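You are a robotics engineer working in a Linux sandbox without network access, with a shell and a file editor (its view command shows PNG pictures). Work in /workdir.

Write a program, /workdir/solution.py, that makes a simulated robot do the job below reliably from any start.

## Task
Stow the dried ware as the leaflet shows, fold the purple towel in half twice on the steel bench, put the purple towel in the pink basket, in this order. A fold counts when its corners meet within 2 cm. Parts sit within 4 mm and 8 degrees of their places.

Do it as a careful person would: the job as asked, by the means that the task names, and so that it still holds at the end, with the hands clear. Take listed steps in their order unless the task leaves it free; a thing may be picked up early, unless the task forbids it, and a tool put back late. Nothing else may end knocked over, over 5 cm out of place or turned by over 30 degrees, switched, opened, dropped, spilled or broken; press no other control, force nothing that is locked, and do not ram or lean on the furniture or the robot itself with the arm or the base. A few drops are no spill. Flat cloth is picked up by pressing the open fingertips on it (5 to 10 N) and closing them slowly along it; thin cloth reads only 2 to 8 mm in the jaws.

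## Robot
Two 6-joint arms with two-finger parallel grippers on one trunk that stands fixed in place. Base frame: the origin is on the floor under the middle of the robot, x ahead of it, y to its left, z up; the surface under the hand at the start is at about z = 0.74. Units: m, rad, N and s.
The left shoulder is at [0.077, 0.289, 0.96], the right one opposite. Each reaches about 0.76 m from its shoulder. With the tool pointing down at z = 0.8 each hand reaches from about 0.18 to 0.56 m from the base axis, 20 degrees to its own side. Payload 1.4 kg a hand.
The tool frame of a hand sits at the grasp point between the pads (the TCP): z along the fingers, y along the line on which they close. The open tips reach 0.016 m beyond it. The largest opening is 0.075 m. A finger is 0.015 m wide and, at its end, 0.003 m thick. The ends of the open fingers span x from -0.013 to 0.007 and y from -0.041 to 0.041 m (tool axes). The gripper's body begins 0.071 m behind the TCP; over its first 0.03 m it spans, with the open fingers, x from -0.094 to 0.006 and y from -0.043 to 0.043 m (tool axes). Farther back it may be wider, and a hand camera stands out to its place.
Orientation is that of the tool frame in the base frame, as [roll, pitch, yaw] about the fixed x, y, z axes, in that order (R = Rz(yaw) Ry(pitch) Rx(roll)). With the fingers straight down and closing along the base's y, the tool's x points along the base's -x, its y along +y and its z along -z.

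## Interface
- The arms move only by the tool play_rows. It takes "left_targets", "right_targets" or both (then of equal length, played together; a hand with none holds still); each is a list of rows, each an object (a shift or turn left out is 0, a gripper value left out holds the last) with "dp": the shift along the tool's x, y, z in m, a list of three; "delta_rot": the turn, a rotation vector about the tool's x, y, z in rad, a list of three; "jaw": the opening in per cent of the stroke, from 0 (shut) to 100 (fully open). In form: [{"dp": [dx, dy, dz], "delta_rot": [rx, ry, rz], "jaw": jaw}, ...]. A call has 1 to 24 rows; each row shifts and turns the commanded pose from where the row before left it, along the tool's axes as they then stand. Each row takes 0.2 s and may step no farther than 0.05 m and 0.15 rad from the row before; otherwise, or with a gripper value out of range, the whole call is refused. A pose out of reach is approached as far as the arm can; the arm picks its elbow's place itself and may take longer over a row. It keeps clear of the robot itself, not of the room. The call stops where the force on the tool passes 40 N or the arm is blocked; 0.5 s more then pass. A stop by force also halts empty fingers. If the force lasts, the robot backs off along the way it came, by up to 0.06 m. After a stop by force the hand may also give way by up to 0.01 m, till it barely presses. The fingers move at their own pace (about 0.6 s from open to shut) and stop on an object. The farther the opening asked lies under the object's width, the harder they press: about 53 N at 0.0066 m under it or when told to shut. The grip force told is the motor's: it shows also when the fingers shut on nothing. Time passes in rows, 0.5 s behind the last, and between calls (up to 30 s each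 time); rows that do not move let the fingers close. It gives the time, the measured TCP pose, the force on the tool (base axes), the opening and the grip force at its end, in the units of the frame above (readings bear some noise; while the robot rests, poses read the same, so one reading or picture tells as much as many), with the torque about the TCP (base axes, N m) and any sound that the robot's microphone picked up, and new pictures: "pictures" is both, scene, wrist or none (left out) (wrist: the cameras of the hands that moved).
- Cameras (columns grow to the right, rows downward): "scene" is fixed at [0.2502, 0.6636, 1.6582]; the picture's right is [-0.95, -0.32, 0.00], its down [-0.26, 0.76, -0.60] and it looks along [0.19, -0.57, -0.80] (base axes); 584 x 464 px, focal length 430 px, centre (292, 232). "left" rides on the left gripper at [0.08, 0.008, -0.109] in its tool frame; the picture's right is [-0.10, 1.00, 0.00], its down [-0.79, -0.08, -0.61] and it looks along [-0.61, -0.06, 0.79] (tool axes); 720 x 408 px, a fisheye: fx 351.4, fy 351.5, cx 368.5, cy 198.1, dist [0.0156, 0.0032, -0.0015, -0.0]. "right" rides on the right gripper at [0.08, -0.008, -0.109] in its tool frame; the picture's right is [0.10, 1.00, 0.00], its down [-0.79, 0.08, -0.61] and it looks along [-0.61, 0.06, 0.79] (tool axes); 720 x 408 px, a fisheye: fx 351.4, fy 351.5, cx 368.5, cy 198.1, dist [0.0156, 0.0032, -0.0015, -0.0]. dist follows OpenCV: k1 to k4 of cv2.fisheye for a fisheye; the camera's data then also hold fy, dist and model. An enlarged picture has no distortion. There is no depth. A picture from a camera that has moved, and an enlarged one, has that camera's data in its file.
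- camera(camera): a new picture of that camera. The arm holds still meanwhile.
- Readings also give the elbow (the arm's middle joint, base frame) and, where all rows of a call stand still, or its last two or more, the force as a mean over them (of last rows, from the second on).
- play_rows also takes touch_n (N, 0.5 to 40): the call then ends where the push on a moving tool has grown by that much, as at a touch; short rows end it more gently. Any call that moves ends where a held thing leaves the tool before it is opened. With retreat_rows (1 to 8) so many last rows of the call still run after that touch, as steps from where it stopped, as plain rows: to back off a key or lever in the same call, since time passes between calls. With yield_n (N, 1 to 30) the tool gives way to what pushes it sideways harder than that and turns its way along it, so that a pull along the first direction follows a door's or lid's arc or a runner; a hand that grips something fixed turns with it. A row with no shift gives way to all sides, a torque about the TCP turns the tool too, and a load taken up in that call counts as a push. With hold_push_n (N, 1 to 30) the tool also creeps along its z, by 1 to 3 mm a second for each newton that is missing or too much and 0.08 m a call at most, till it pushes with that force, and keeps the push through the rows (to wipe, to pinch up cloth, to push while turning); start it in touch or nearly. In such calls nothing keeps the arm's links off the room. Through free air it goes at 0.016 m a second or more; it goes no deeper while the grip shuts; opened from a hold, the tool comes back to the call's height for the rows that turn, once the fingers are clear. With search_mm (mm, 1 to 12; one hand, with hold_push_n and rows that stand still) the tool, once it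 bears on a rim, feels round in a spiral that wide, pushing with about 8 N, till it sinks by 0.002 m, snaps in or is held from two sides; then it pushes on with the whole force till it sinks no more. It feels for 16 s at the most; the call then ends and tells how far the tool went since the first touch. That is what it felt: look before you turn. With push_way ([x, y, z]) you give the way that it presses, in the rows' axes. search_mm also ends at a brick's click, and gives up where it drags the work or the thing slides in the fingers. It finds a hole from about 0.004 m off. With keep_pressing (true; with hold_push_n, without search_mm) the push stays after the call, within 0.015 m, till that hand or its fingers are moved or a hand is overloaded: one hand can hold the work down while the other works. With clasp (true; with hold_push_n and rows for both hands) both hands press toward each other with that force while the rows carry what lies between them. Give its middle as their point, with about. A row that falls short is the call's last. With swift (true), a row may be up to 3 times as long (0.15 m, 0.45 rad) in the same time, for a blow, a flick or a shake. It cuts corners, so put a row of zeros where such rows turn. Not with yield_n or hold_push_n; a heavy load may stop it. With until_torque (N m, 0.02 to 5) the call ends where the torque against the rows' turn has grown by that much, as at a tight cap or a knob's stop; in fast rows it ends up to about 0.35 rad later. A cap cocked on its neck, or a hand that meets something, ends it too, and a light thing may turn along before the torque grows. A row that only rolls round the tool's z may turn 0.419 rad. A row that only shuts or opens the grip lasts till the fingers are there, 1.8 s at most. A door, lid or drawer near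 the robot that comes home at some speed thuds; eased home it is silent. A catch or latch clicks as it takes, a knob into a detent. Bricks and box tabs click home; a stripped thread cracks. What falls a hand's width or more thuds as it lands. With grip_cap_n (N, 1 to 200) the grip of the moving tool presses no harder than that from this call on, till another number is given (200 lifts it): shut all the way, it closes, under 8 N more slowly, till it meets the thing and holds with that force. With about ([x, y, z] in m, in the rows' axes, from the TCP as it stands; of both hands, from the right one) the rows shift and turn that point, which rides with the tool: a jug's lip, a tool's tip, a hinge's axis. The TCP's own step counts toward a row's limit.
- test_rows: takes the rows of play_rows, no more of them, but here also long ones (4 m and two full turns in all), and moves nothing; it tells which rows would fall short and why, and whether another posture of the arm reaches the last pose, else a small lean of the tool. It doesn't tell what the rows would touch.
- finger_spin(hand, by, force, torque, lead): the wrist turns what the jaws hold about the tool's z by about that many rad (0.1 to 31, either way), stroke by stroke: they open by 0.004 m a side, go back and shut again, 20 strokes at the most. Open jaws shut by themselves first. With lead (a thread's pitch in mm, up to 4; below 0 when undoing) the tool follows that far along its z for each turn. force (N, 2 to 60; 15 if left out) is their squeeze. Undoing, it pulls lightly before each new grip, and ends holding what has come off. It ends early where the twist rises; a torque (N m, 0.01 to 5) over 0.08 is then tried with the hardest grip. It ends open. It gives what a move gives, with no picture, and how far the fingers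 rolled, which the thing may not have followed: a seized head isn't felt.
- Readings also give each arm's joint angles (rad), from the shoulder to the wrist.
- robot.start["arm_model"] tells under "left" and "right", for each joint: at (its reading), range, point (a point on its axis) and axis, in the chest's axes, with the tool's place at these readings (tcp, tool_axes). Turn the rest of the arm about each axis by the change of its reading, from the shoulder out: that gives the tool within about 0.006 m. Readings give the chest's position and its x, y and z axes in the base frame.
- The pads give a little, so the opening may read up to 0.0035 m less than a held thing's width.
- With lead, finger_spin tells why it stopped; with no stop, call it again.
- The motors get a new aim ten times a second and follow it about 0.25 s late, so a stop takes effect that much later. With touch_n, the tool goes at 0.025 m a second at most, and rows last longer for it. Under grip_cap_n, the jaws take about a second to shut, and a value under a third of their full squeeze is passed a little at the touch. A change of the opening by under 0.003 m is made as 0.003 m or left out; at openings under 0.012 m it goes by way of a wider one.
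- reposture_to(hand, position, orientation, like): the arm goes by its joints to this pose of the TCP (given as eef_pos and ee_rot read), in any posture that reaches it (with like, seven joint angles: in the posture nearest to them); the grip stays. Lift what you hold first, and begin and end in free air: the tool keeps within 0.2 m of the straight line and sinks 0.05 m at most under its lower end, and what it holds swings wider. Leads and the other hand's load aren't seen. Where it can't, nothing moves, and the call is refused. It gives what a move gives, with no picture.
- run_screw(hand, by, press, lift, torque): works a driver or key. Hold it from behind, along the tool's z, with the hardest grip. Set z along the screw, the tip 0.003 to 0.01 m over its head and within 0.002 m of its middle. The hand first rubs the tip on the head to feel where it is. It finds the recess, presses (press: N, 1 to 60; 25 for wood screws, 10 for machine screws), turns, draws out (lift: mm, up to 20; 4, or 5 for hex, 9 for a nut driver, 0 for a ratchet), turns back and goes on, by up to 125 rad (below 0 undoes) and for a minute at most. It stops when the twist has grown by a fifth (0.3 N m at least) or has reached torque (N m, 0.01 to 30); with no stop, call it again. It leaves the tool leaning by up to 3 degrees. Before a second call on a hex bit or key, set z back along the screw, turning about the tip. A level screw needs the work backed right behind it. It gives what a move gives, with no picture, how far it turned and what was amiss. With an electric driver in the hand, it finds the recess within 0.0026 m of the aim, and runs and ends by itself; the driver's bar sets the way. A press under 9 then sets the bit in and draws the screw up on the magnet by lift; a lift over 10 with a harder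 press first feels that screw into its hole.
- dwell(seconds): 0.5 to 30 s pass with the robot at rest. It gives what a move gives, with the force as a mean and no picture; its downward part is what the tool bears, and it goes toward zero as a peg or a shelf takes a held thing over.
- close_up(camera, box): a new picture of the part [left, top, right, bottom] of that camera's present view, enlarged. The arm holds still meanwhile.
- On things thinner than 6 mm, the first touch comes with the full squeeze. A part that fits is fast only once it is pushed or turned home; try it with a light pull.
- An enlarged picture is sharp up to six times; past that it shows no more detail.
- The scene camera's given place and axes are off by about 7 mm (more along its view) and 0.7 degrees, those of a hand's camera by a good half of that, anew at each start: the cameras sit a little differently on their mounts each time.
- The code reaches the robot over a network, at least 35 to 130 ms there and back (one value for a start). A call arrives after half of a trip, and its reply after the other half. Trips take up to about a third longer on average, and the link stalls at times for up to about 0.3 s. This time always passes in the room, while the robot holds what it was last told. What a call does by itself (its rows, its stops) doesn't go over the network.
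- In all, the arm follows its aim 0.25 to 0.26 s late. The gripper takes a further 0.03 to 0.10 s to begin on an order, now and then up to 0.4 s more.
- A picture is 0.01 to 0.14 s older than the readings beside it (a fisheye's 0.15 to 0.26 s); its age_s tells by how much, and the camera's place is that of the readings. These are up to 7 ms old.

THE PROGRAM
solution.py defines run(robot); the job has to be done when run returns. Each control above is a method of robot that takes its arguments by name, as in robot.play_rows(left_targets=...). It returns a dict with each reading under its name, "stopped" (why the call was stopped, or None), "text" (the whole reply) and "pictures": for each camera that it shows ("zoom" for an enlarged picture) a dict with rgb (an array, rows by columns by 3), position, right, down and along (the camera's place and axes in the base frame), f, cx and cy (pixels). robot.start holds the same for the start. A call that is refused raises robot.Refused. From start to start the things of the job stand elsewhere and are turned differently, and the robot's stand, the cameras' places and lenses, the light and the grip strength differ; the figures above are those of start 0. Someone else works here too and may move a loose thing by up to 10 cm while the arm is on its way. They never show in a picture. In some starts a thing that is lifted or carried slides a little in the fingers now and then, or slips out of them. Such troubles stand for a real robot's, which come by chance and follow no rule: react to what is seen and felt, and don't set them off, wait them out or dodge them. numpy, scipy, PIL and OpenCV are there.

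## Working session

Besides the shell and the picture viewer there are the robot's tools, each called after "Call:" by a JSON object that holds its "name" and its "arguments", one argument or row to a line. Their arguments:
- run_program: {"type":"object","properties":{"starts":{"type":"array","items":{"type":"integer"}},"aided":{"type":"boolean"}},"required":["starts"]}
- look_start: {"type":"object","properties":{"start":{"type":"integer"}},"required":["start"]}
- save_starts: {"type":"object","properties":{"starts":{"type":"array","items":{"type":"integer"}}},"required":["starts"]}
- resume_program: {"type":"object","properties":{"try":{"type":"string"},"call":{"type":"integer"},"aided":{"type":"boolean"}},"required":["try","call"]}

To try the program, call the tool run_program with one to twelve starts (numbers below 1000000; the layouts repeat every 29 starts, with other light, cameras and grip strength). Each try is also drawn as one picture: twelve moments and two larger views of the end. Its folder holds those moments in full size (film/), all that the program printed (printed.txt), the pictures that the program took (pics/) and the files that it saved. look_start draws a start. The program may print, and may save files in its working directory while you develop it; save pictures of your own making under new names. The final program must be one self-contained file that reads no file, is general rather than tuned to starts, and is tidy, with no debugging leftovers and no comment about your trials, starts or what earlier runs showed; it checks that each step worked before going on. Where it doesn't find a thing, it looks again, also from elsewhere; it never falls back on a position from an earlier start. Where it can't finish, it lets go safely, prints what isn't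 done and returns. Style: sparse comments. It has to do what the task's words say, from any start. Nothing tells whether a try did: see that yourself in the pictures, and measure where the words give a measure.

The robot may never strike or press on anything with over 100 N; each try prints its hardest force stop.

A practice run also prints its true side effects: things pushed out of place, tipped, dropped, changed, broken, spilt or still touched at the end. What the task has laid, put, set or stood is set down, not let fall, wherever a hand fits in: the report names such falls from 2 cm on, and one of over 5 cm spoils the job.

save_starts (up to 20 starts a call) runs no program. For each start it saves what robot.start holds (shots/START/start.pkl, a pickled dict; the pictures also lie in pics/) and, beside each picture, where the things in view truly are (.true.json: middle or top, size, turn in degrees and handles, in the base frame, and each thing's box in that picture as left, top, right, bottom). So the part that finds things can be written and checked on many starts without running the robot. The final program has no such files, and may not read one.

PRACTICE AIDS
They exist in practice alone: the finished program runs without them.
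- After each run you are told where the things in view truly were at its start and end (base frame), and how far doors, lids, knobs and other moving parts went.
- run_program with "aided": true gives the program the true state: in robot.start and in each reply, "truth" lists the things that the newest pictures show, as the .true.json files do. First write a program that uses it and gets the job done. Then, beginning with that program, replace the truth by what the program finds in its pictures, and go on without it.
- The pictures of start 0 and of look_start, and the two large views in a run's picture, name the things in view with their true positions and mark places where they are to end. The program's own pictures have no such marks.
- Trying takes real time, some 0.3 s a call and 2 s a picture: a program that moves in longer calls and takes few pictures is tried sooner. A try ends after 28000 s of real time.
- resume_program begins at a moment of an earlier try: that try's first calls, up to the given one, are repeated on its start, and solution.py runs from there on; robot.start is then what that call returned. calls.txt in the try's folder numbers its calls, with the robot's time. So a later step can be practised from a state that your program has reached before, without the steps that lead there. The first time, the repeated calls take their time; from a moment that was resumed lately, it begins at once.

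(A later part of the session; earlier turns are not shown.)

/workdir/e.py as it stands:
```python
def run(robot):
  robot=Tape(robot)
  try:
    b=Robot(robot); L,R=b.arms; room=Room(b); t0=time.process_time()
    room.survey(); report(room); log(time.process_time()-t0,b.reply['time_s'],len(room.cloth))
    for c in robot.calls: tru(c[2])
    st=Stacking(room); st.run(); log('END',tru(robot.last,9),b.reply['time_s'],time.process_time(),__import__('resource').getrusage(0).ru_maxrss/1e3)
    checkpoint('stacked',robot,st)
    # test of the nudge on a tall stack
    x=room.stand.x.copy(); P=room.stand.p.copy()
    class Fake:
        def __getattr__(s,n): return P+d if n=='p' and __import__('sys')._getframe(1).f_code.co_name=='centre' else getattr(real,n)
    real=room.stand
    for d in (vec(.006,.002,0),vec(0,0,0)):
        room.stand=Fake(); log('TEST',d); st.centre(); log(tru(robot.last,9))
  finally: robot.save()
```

View /workdir/v/a.png

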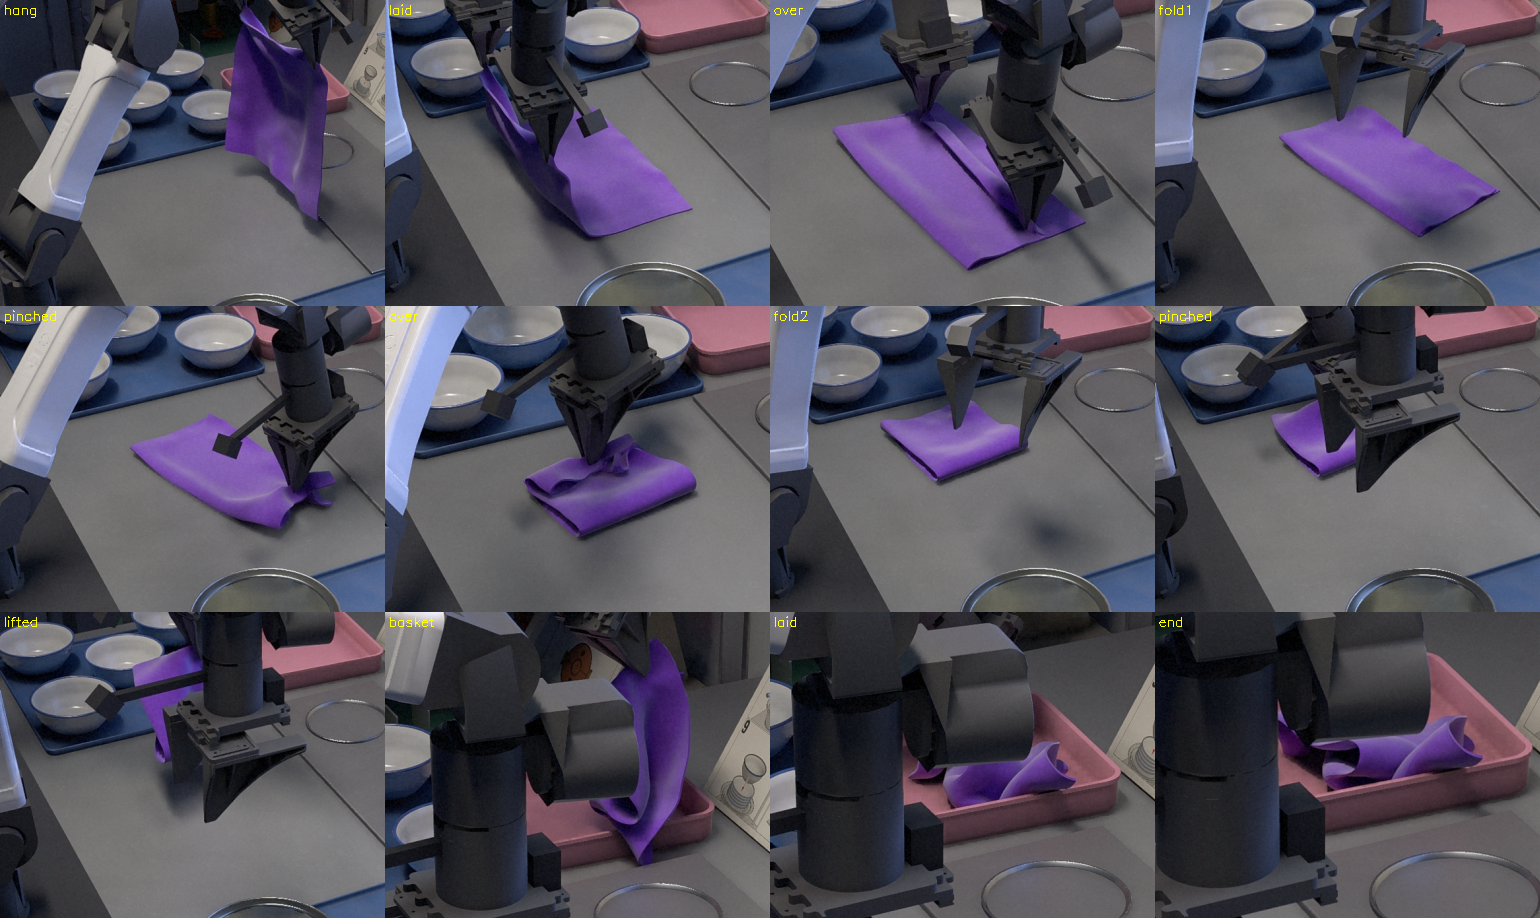

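View /workdir/v/b.png

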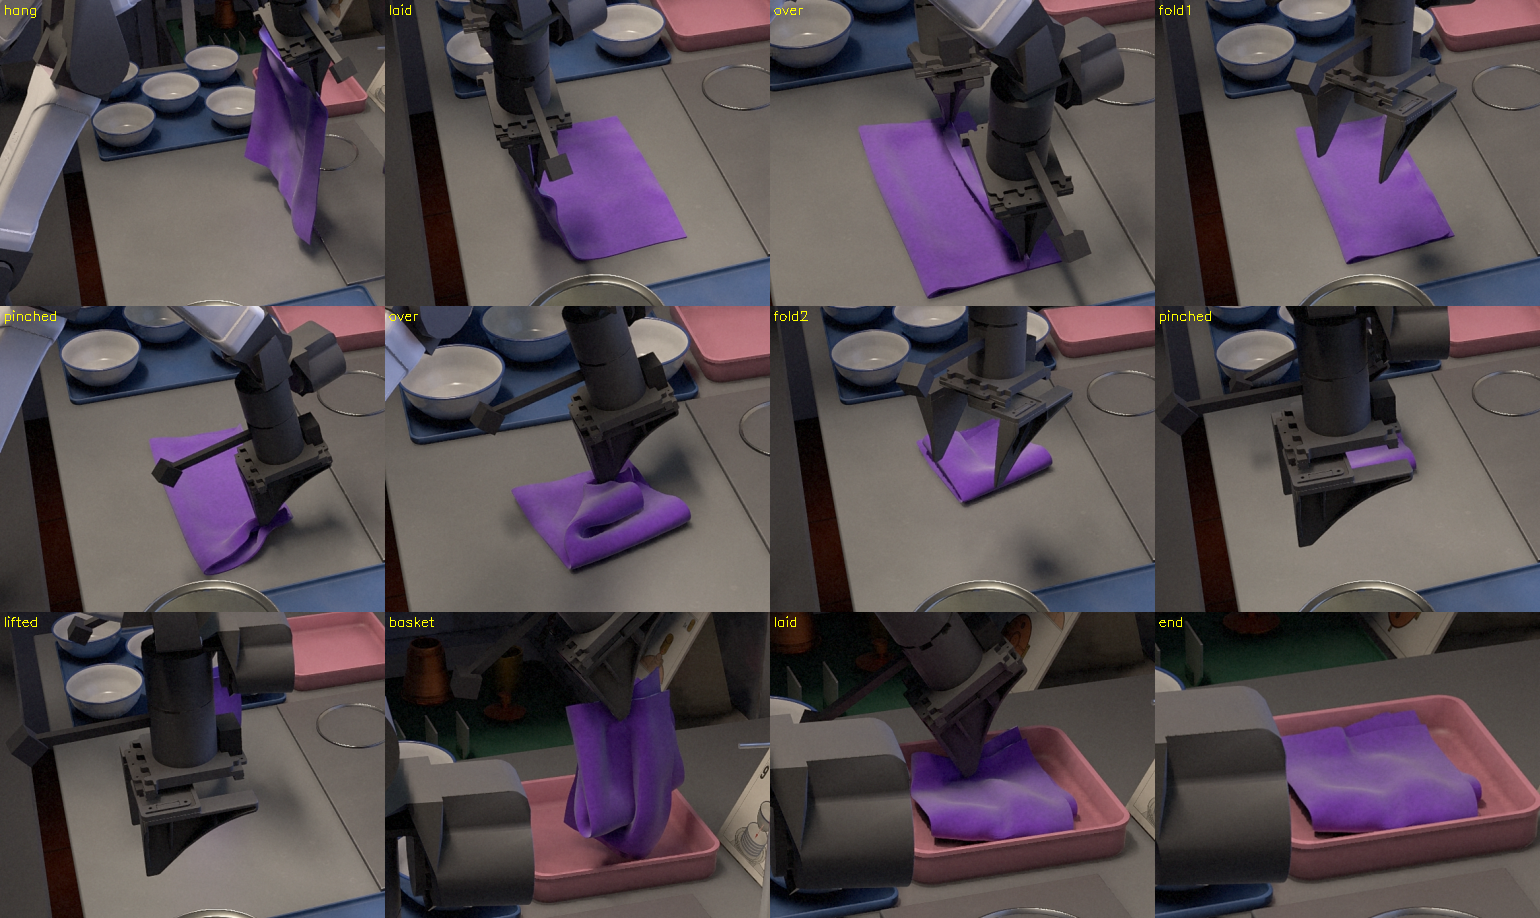

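```bash
cd /workdir && ls && wc -l src/*.py *.py && cat mk.sh && cat src/a_core.py
```

```text
__pycache__
basin_cases.pkl
basin_views.pkl
cal1.py
cal2.py
cal3.py
cal4.py
cals.pkl
e.py
e1.py
e2.py
e3.py
e4.py
kin.py
lad.py
ladle.npy
mk.sh
mont.py
off.py
pics
runs
shots
solution.py
src
start0
t1.py
t10.py
t11.py
t11b.py
t12.py
t13.py
t14.py
t15.py
t16.py
t17.py
t18.py
t19.py
t2.py
t20.py
t21.py
t22.py
t23.py
t24.py
t25.py
t26.py
t27.py
t28.py
t29.py
t3.py
t30.py
t4.py
t5.py
t6.py
t7.py
t8.py
t9.py
v
v009_0.pkl
v009_1.pkl
v009_21.pkl
v009_3.pkl
var
   177 src/a_core.py
   206 src/b_arm.py
   427 src/c_sight.py
   243 src/d_room.py
    90 src/dev.py
   400 src/e_ware.py
   334 src/f_ladles.py
    92 src/g_towel.py
    55 src/x0.py
    76 cal1.py
    43 cal2.py
    36 cal3.py
    27 cal4.py
    16 e.py
    17 e1.py
     9 e2.py
    66 e3.py
    21 e4.py
    17 kin.py
    26 lad.py
    17 mont.py
    75 off.py
  2035 solution.py
    18 t1.py
    22 t10.py
    18 t11.py
     4 t11b.py
    37 t12.py
    12 t13.py
     4 t14.py
    11 t15.py
    22 t16.py
    16 t17.py
    32 t18.py
    40 t19.py
    58 t2.py
    14 t20.py
     8 t21.py
    27 t22.py
    39 t23.py
    11 t24.py
    10 t25.py
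    24 t26.py
    24 t27.py
     6 t28.py
    11 t29.py
    17 t3.py
    10 t30.py
    26 t4.py
    28 t5.py
    17 t6.py
    33 t7.py
     4 t8.py
    43 t9.py
  5151 total
#!/bin/bash
# dev build: core + dev helpers + e.py
cat src/[a-h]_*.py src/dev.py ${1:-e.py} > solution.py; python3 -m py_compile solution.py
"""Stows the ware on its stand, folds the towel twice and puts it in the basket."""
from contextlib import suppress
from itertools import product

import cv2
import numpy as np
from scipy import ndimage
from scipy.optimize import least_squares
from scipy.spatial.transform import Rotation

BENCH = 0.74
TIP = 0.016
OPEN = 0.075
BOWLS, LADLES = 6, 3
UP = np.array([0.0, 0.0, 1.0])


class GiveUp(Exception):
    """A step cannot be finished."""


    """An attempt went wrong; it may work after a new look."""


def vec(*a):
    return np.array(a, float)


def at(p, z):
    return vec(p[0], p[1], z)


def unit(v):
    v = np.asarray(v, float)
    return v / (np.linalg.norm(v, axis=-1, keepdims=True) + 1e-12)


def dist(a, b):
    return float(np.hypot(a[0] - b[0], a[1] - b[1]))


def heading(deg):
    return vec(np.cos(np.radians(deg)), np.sin(np.radians(deg)), 0)


def bearing(v):
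    return float(np.degrees(np.arctan2(v[1], v[0])))


def wrap(deg):
    return (deg + 180) % 360 - 180


def turn(v):
    return cv2.Rodrigues(np.asarray(v, float).reshape(3, 1))[0]


def turn_of(R):
    return Rotation.from_matrix(R).as_rotvec()


def about(axis, deg):
    return turn(unit(axis) * np.radians(deg))


def tool(az=0.0, tilt=0.0, roll=0.0):
    """Tool axes: fingers leaning by tilt from straight down toward az, then rolled."""
    return about(UP, az) @ about((0, 1, 0), -tilt) @ about(UP, roll) @ np.diag([-1.0, 1.0, -1.0])


class Chain:
    """An arm's geometry; angles are the six real joints."""

    AXIS_AT = np.array([[0.06, 0, 0], [0.08, 0, 0], [0.08, 0, 0.264],
                        [0.325, 0, 0.324], [0.399, 0, 0.324], [0.434, 0, 0.324]])
    TCP_AT = vec(0.5653, 0, 0.28)
    TCP_AXES = np.array([[0, 0, 1.0], [0, 1, 0], [-1, 0, 0]])
    ZERO = vec(0, 0, np.pi / 2, 0, np.pi / 2, 0)
    MASSES = ((1.3, vec(0.08, 0, 0.13)), (0.9, vec(0.2, 0, 0.315)), (0.45, vec(0.38, 0, 0.35)),
              (0.4, vec(0.42, 0, 0.325)), (0.7, vec(0.49, 0, 0.31)))

    def __init__(self, side, start):
        self.sign = s = 1 if side == "left" else -1
        self.origin = np.round(start["chest position"], 3) + vec(0, 0.3 * s, 0)
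        self.axes = np.array([[0, 0, -s], [0, 1, 0], [0, 1, 0], [0, 1, 0], [0, 0, s], [-s, 0, 0]], float)
        self.range = np.delete(np.array(start["arm_model"][side]["range"]), 2, axis=0)

    def frames(self, q):
        R, t, out = np.eye(3), self.origin, []
        for point, axis, angle in zip(self.AXIS_AT, self.axes, q - self.ZERO):
            r = turn(axis * angle)
            t, R = t + R @ (point - r @ point), R @ r
            out.append((t, R))
        return out

    def pose(self, q):
        t, R = self.frames(q)[-1]
        return t + R @ self.TCP_AT, R @ self.TCP_AXES

    def load(self, q, burden=0.0):
        """Torque of the arm's weight and a mass in its hand at each joint."""
        frames, torque = self.frames(q), np.zeros(6)
        mass, moment = burden, burden * (frames[5][0] + frames[5][1] @ self.TCP_AT)
        for i in range(5, 0, -1):
            (t, R), (m, centre) = frames[i], self.MASSES[i - 1]
            mass, moment = mass + m, moment + m * (t + R @ centre)
            lever, axis = moment - mass * (t + R @ self.AXIS_AT[i]), R @ self.axes[i]
            torque[i] = 9.81 * (axis[1] * lever[0] - axis[0] * lever[1])
        return torque

    def solve(self, p, R):
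        """Joint angles for a pose, and how far (rad) the elbow is from straight; below 0: out of reach."""
        w = p - 0.1663 * R[:, 2] - 0.044 * R[:, 0] - self.origin - self.AXIS_AT[0]
        az = np.arctan2(w[1], w[0])
        out, side = vec(np.cos(az), np.sin(az), 0), vec(-np.sin(az), np.cos(az), 0)
        z = R[:, 2]
        yaw, pitch = np.arcsin(np.clip(z @ side, -1, 1)), np.arctan2(-z[2], z @ out)
        r, h = w @ out - 0.074 * np.cos(pitch) - 0.02, w[2] + 0.074 * np.sin(pitch)
        a, b, d = 0.264, 0.2522, np.hypot(r, h)
        shoulder = np.pi / 2 - np.arctan2(h, r) - np.arccos(np.clip((a * a + d * d - b * b) / (2 * a * d), -1, 1))
        elbow = np.pi + 0.2402 - np.arccos(np.clip((a * a + b * b - d * d) / (2 * a * b), -1, 1))
        x0 = -(out * np.sin(pitch) + UP * np.cos(pitch))
        roll = np.arctan2(R[:, 0] @ np.cross(z, x0), R[:, 0] @ x0)
        q = vec(-self.sign * az, shoulder, elbow, pitch - shoulder - elbow + np.pi / 2,
                np.pi / 2 + self.sign * yaw, -self.sign * roll)
        return q, 12 * (a + b - d)


class Camera:
    """A picture with the place and axes (right, down, along) it was taken from."""

    def __init__(self, data, p=None, R=None):
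        self.data, self.rgb = data, data["rgb"]
        self.p = np.array(data["position"], float) if p is None else p
        if R is None:
            u, _, v = np.linalg.svd(np.c_[data["right"], data["down"], data["along"]])
            R = u @ v
        self.R = R
        self.f = vec(data["f"], data.get("fy", data["f"]))
        self.centre = vec(data["cx"], data["cy"])
        self.dist = data.get("dist")
        self.size = vec(*self.rgb.shape[1::-1])

    def _bend(self, t):
        k, t2 = self.dist, t * t
        return t * (1 + t2 * (k[0] + t2 * (k[1] + t2 * (k[2] + t2 * k[3]))))

    def project(self, points):
        d = (np.asarray(points, float) - self.p) @ self.R
        if self.dist is None:
            return self.centre + self.f * d[..., :2] / np.maximum(d[..., 2:], 1e-4)
        r = np.hypot(d[..., :1], d[..., 1:2]) + 1e-12
        return self.centre + self.f * d[..., :2] / r * self._bend(np.arctan2(r, d[..., 2:]))

    def rays(self, pixels):
        m = (np.asarray(pixels, float) - self.centre) / self.f
        if self.dist is None:
            return unit(np.concatenate([m, np.ones_like(m[..., :1])], -1)) @ self.R.T
        t = r = np.hypot(m[..., :1], m[..., 1:]) + 1e-12
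        for _ in range(6):
            t = t + r - self._bend(t)
        return np.concatenate([m / r * np.sin(t), np.cos(t)], -1) @ self.R.T

    def on_level(self, pixels, z):
        d = self.rays(pixels)
        return self.p + d * ((z - self.p[2]) / np.minimum(d[..., 2:], -1e-3))

    def sees(self, pixels, margin=3):
        return np.all((pixels > margin) & (pixels < self.size - margin), axis=-1)


def sample(image, pixels):
    flat = np.asarray(pixels, np.float32).reshape(-1, 2)
    grid = np.r_[flat, np.zeros((-len(flat) % 512 or 512, 2), np.float32)].reshape(-1, 512, 2) - 0.5
    out = cv2.remap(image, grid[..., 0], grid[..., 1], cv2.INTER_LINEAR, borderMode=cv2.BORDER_REPLICATE)
    return out.reshape((-1,) + image.shape[2:])[:len(flat)].reshape(np.shape(pixels)[:-1] + image.shape[2:])
```

```bash
cd /workdir && cat src/b_arm.py
```

```text
class Arm:
    """One arm. All poses given to it and read from it are true ones, by its calibration."""

    # Joint offsets, shift and lean of the foot, shift and turn of the camera on its mount, sag per N m.
    MEAN = np.radians(np.r_[0, -0.4, np.zeros(8), -0.7, np.zeros(6), 0.075, 0.14, 0.45])
    SPREAD = np.r_[[0.01, 0.017, 0.017, 0.05, 0.04, 0.06], [0.015] * 3, [0.005] * 2, [0.004] * 3, [0.005] * 3,
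                   np.radians([0.03, 0.06, 0.2])]

    def __init__(self, robot, side):
        self.robot, self.side = robot, side
        self.chain = Chain(side, robot.start)
        self.sign = self.chain.sign
        self.foot = self.chain.origin + Chain.AXIS_AT[0]
        self.x, self.mean, self.spread = self.MEAN.copy(), self.MEAN, self.SPREAD
        self.slack = np.zeros(6)
        self.burden = 0.0
        self.reply = robot.start
        self.aim = self.read_pose()
        cam = Camera(robot.start["pictures"][side])
        self.mount = self.aim[1].T @ (cam.p - self.aim[0]), self.aim[1].T @ cam.R

    def read_pose(self):
        return (np.array(self.reply[self.side + "_eef_pos"], float),
                Rotation.from_euler("xyz", self.reply[self.side + "_ee_rot"]).as_matrix())

    @property
    def q(self):
        return np.delete(np.array(self.reply[self.side + "_joint angles"], float), 2)

    @property
    def gap(self):
        return self.reply[self.side + "_finger_gap"]

    @property
    def force(self):
        return np.array(self.reply[self.side + "_force"], float)

    @property
    def pose(self):
        return self.true_pose(self.q)

    @property
    def p(self):
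        return self.pose[0]

    @property
    def R(self):
        return self.pose[1]

    def bent(self, load, slack):
        return self.x[:6] + np.r_[0, self.x[17:20], 0, 0] * load + slack

    def lean(self):
        return turn(np.r_[self.x[9:11], 0])

    def placed(self, p, R):
        """From the chain's frame to the room."""
        lean = self.lean()
        return self.foot + self.x[6:9] + (p - self.foot) @ lean.T, lean @ R

    def true_pose(self, q):
        return self.placed(*self.chain.pose(q + self.bent(self.chain.load(q, self.burden), self.slack)))

    def camera_in_hand(self):
        return self.mount[0] + self.x[11:14], turn(self.x[14:17]) @ self.mount[1]

    def solve(self, p, R):
        """Motor angles for a true pose, and the room (rad) left to the limits."""
        lean = self.lean()
        q, stretch = self.chain.solve(self.foot + (p - self.foot - self.x[6:9]) @ lean, lean.T @ R)
        q = q - self.bent(self.chain.load(q, self.burden), self.slack)
        return q, min((q - self.chain.range[:, 0]).min(), (self.chain.range[:, 1] - q).min(), stretch)

    def spare(self, p, R):
        return self.solve(p, R)[1]

    def goal(self):
        """The true pose that the present command stands for."""
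        return self.true_pose(self.chain.solve(*self.aim)[0])

    def azimuth(self, p):
        return bearing(np.asarray(p, float)[:2] - self.foot[:2])

    def leaned(self, p, R, spare=0.03):
        """The pose, leaned outward no more than its reach needs."""
        axis = np.cross(heading(self.azimuth(p)), UP)
        for lean in range(0, 50, 2):
            if self.spare(p, about(axis, lean) @ R) > spare:
                return p, about(axis, lean) @ R
        raise Again(f"the {self.side} hand cannot reach {np.round(p, 3)}")

    def midway(self, a, b):
        """The pose halfway between two, turned the way round that the wrist can go."""
        return (a[0] + b[0]) / 2, self.true_pose((self.solve(*a)[0] + self.solve(*b)[0]) / 2)[1]

    def row_to(self, aim, jaw=None):
        (p0, R0), (p1, R1) = self.aim, aim
        self.aim = aim
        row = {"dp": (R0.T @ (p1 - p0)).tolist(), "delta_rot": turn_of(R0.T @ R1).tolist()}
        if jaw is not None:
            row["jaw"] = float(np.clip(jaw / 0.075 * 100, 0, 100))
        return row


def steps_between(a, b, step, angle):
    return max(1, int(np.ceil(max(np.linalg.norm(b[0] - a[0]) / step,
                                  np.linalg.norm(turn_of(a[1].T @ b[1])) / angle) - 1e-6)))


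def blend(a, b, t):
    return a[0] + (b[0] - a[0]) * t, a[1] @ turn(turn_of(a[1].T @ b[1]) * t)


class Robot:
    """Both arms; plays paths of true poses."""

    def __init__(self, robot):
        self.robot = robot
        self.left, self.right = self.arms = Arm(robot, "left"), Arm(robot, "right")
        self.reply = robot.start

    def take(self, reply):
        self.reply = self.left.reply = self.right.reply = reply
        return reply

    def play(self, rows, **options):
        """rows: {arm: list}. Tells whether it ended at a touch that was asked for; other stops raise Again."""
        count = len(next(iter(rows.values())))
        size = int(np.ceil(count / np.ceil(count / 24)))
        for i in range(0, count, size):
            reply = self.take(self.robot.play_rows(
                **{arm.side + "_targets": r[i:i + size] for arm, r in rows.items()}, **options))
            stopped = reply["stopped"] or ("out of reach" if "hand out of reach" in reply["text"] else None)
            if stopped:
                for arm in rows:
                    arm.aim = arm.read_pose()
                if "as much as was asked" in stopped:
                    return True
                raise Again(stopped)
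        for arm in rows:
            if "hold_push_n" in options or np.linalg.norm(arm.read_pose()[0] - arm.aim[0]) > 0.02:
                arm.aim = arm.read_pose()
        return False

    def aims(self, paths, step, angle):
        """Commands along paths {arm: [(p, R), ...]} of equal length; R None keeps the axes."""
        now, aims = {arm: arm.goal() for arm in paths}, []
        for legs in zip(*paths.values()):
            to = {arm: (np.asarray(p, float), now[arm][1] if R is None else R) for arm, (p, R) in zip(paths, legs)}
            stages = [to]
            if any(np.linalg.norm(turn_of(now[arm][1].T @ to[arm][1])) > 1.6 for arm in paths):
                stages = [{arm: arm.midway(now[arm], to[arm]) for arm in paths}, to]
            for to in stages:
                n = max(steps_between(now[arm], to[arm], step, angle) for arm in paths)
                aims += [{arm: arm.chain.pose(arm.solve(*arm.leaned(*blend(now[arm], to[arm], (i + 1) / n)))[0])
                          for arm in paths} for i in range(n)]
                now = to
        return aims

    def can(self, paths):
        """Whether the arms can follow these paths without meeting the trunk or each other."""
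        kept = {arm: arm.aim for arm in paths}
        try:
            aims = self.aims(paths, 0.035, 0.12)
            aims = aims[::-1][::int(np.ceil(len(aims) / 24))][::-1]
            rows = {arm.side + "_targets": [arm.row_to(aim[arm]) for aim in aims] for arm in paths}
            return "fall short" not in self.robot.test_rows(**rows)["text"]
        except (Again, self.robot.Refused):
            return False
        finally:
            for arm in paths:
                arm.aim = kept[arm]

    def move(self, paths, step=0.035, angle=0.12, jaw=None, rest=0, **options):
        rows = {arm: [] for arm in paths}
        for aims in self.aims(paths, step, angle):
            n = max(steps_between(arm.aim, aim, 0.049, 0.147) for arm, aim in aims.items())
            for arm, aim in aims.items():
                rows[arm] += [arm.row_to(blend(arm.aim, aim, 1 / (n - i)), jaw) for i in range(n)]
        for arm in paths:
            rows[arm] += [{}] * rest
        return self.play(rows, **options)

    def go(self, arm, p, R=None, **options):
        return self.move({arm: [(p, R)]}, **options)

    def shift(self, arm, by, **options):
        return self.go(arm, arm.goal()[0] + by, **options)

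    def trim(self, arm, p, R, within=0.001, tries=3):
        """Corrects the command till the soft joints have brought the hand to a pose."""
        for _ in range(tries):
            (at_p, at_R), (aim_p, aim_R) = arm.pose, arm.goal()
            if np.linalg.norm(p - at_p) < within and np.linalg.norm(turn_of(R @ at_R.T)) < 0.02:
                break
            self.go(arm, aim_p + p - at_p, R @ at_R.T @ aim_R, step=0.01, rest=1)

    def grip(self, arms, gap, rows=1, **options):
        """Brings the jaws to a gap, in so many even rows."""
        return self.play({arm: [{"jaw": float(np.clip(g / 0.075 * 100, 0, 100))}
                                for g in np.linspace(arm.gap, gap, rows + 1)[1:]] for arm in arms}, **options)

    def dwell(self, seconds=0.5):
        return self.take(self.robot.dwell(seconds=seconds))
```

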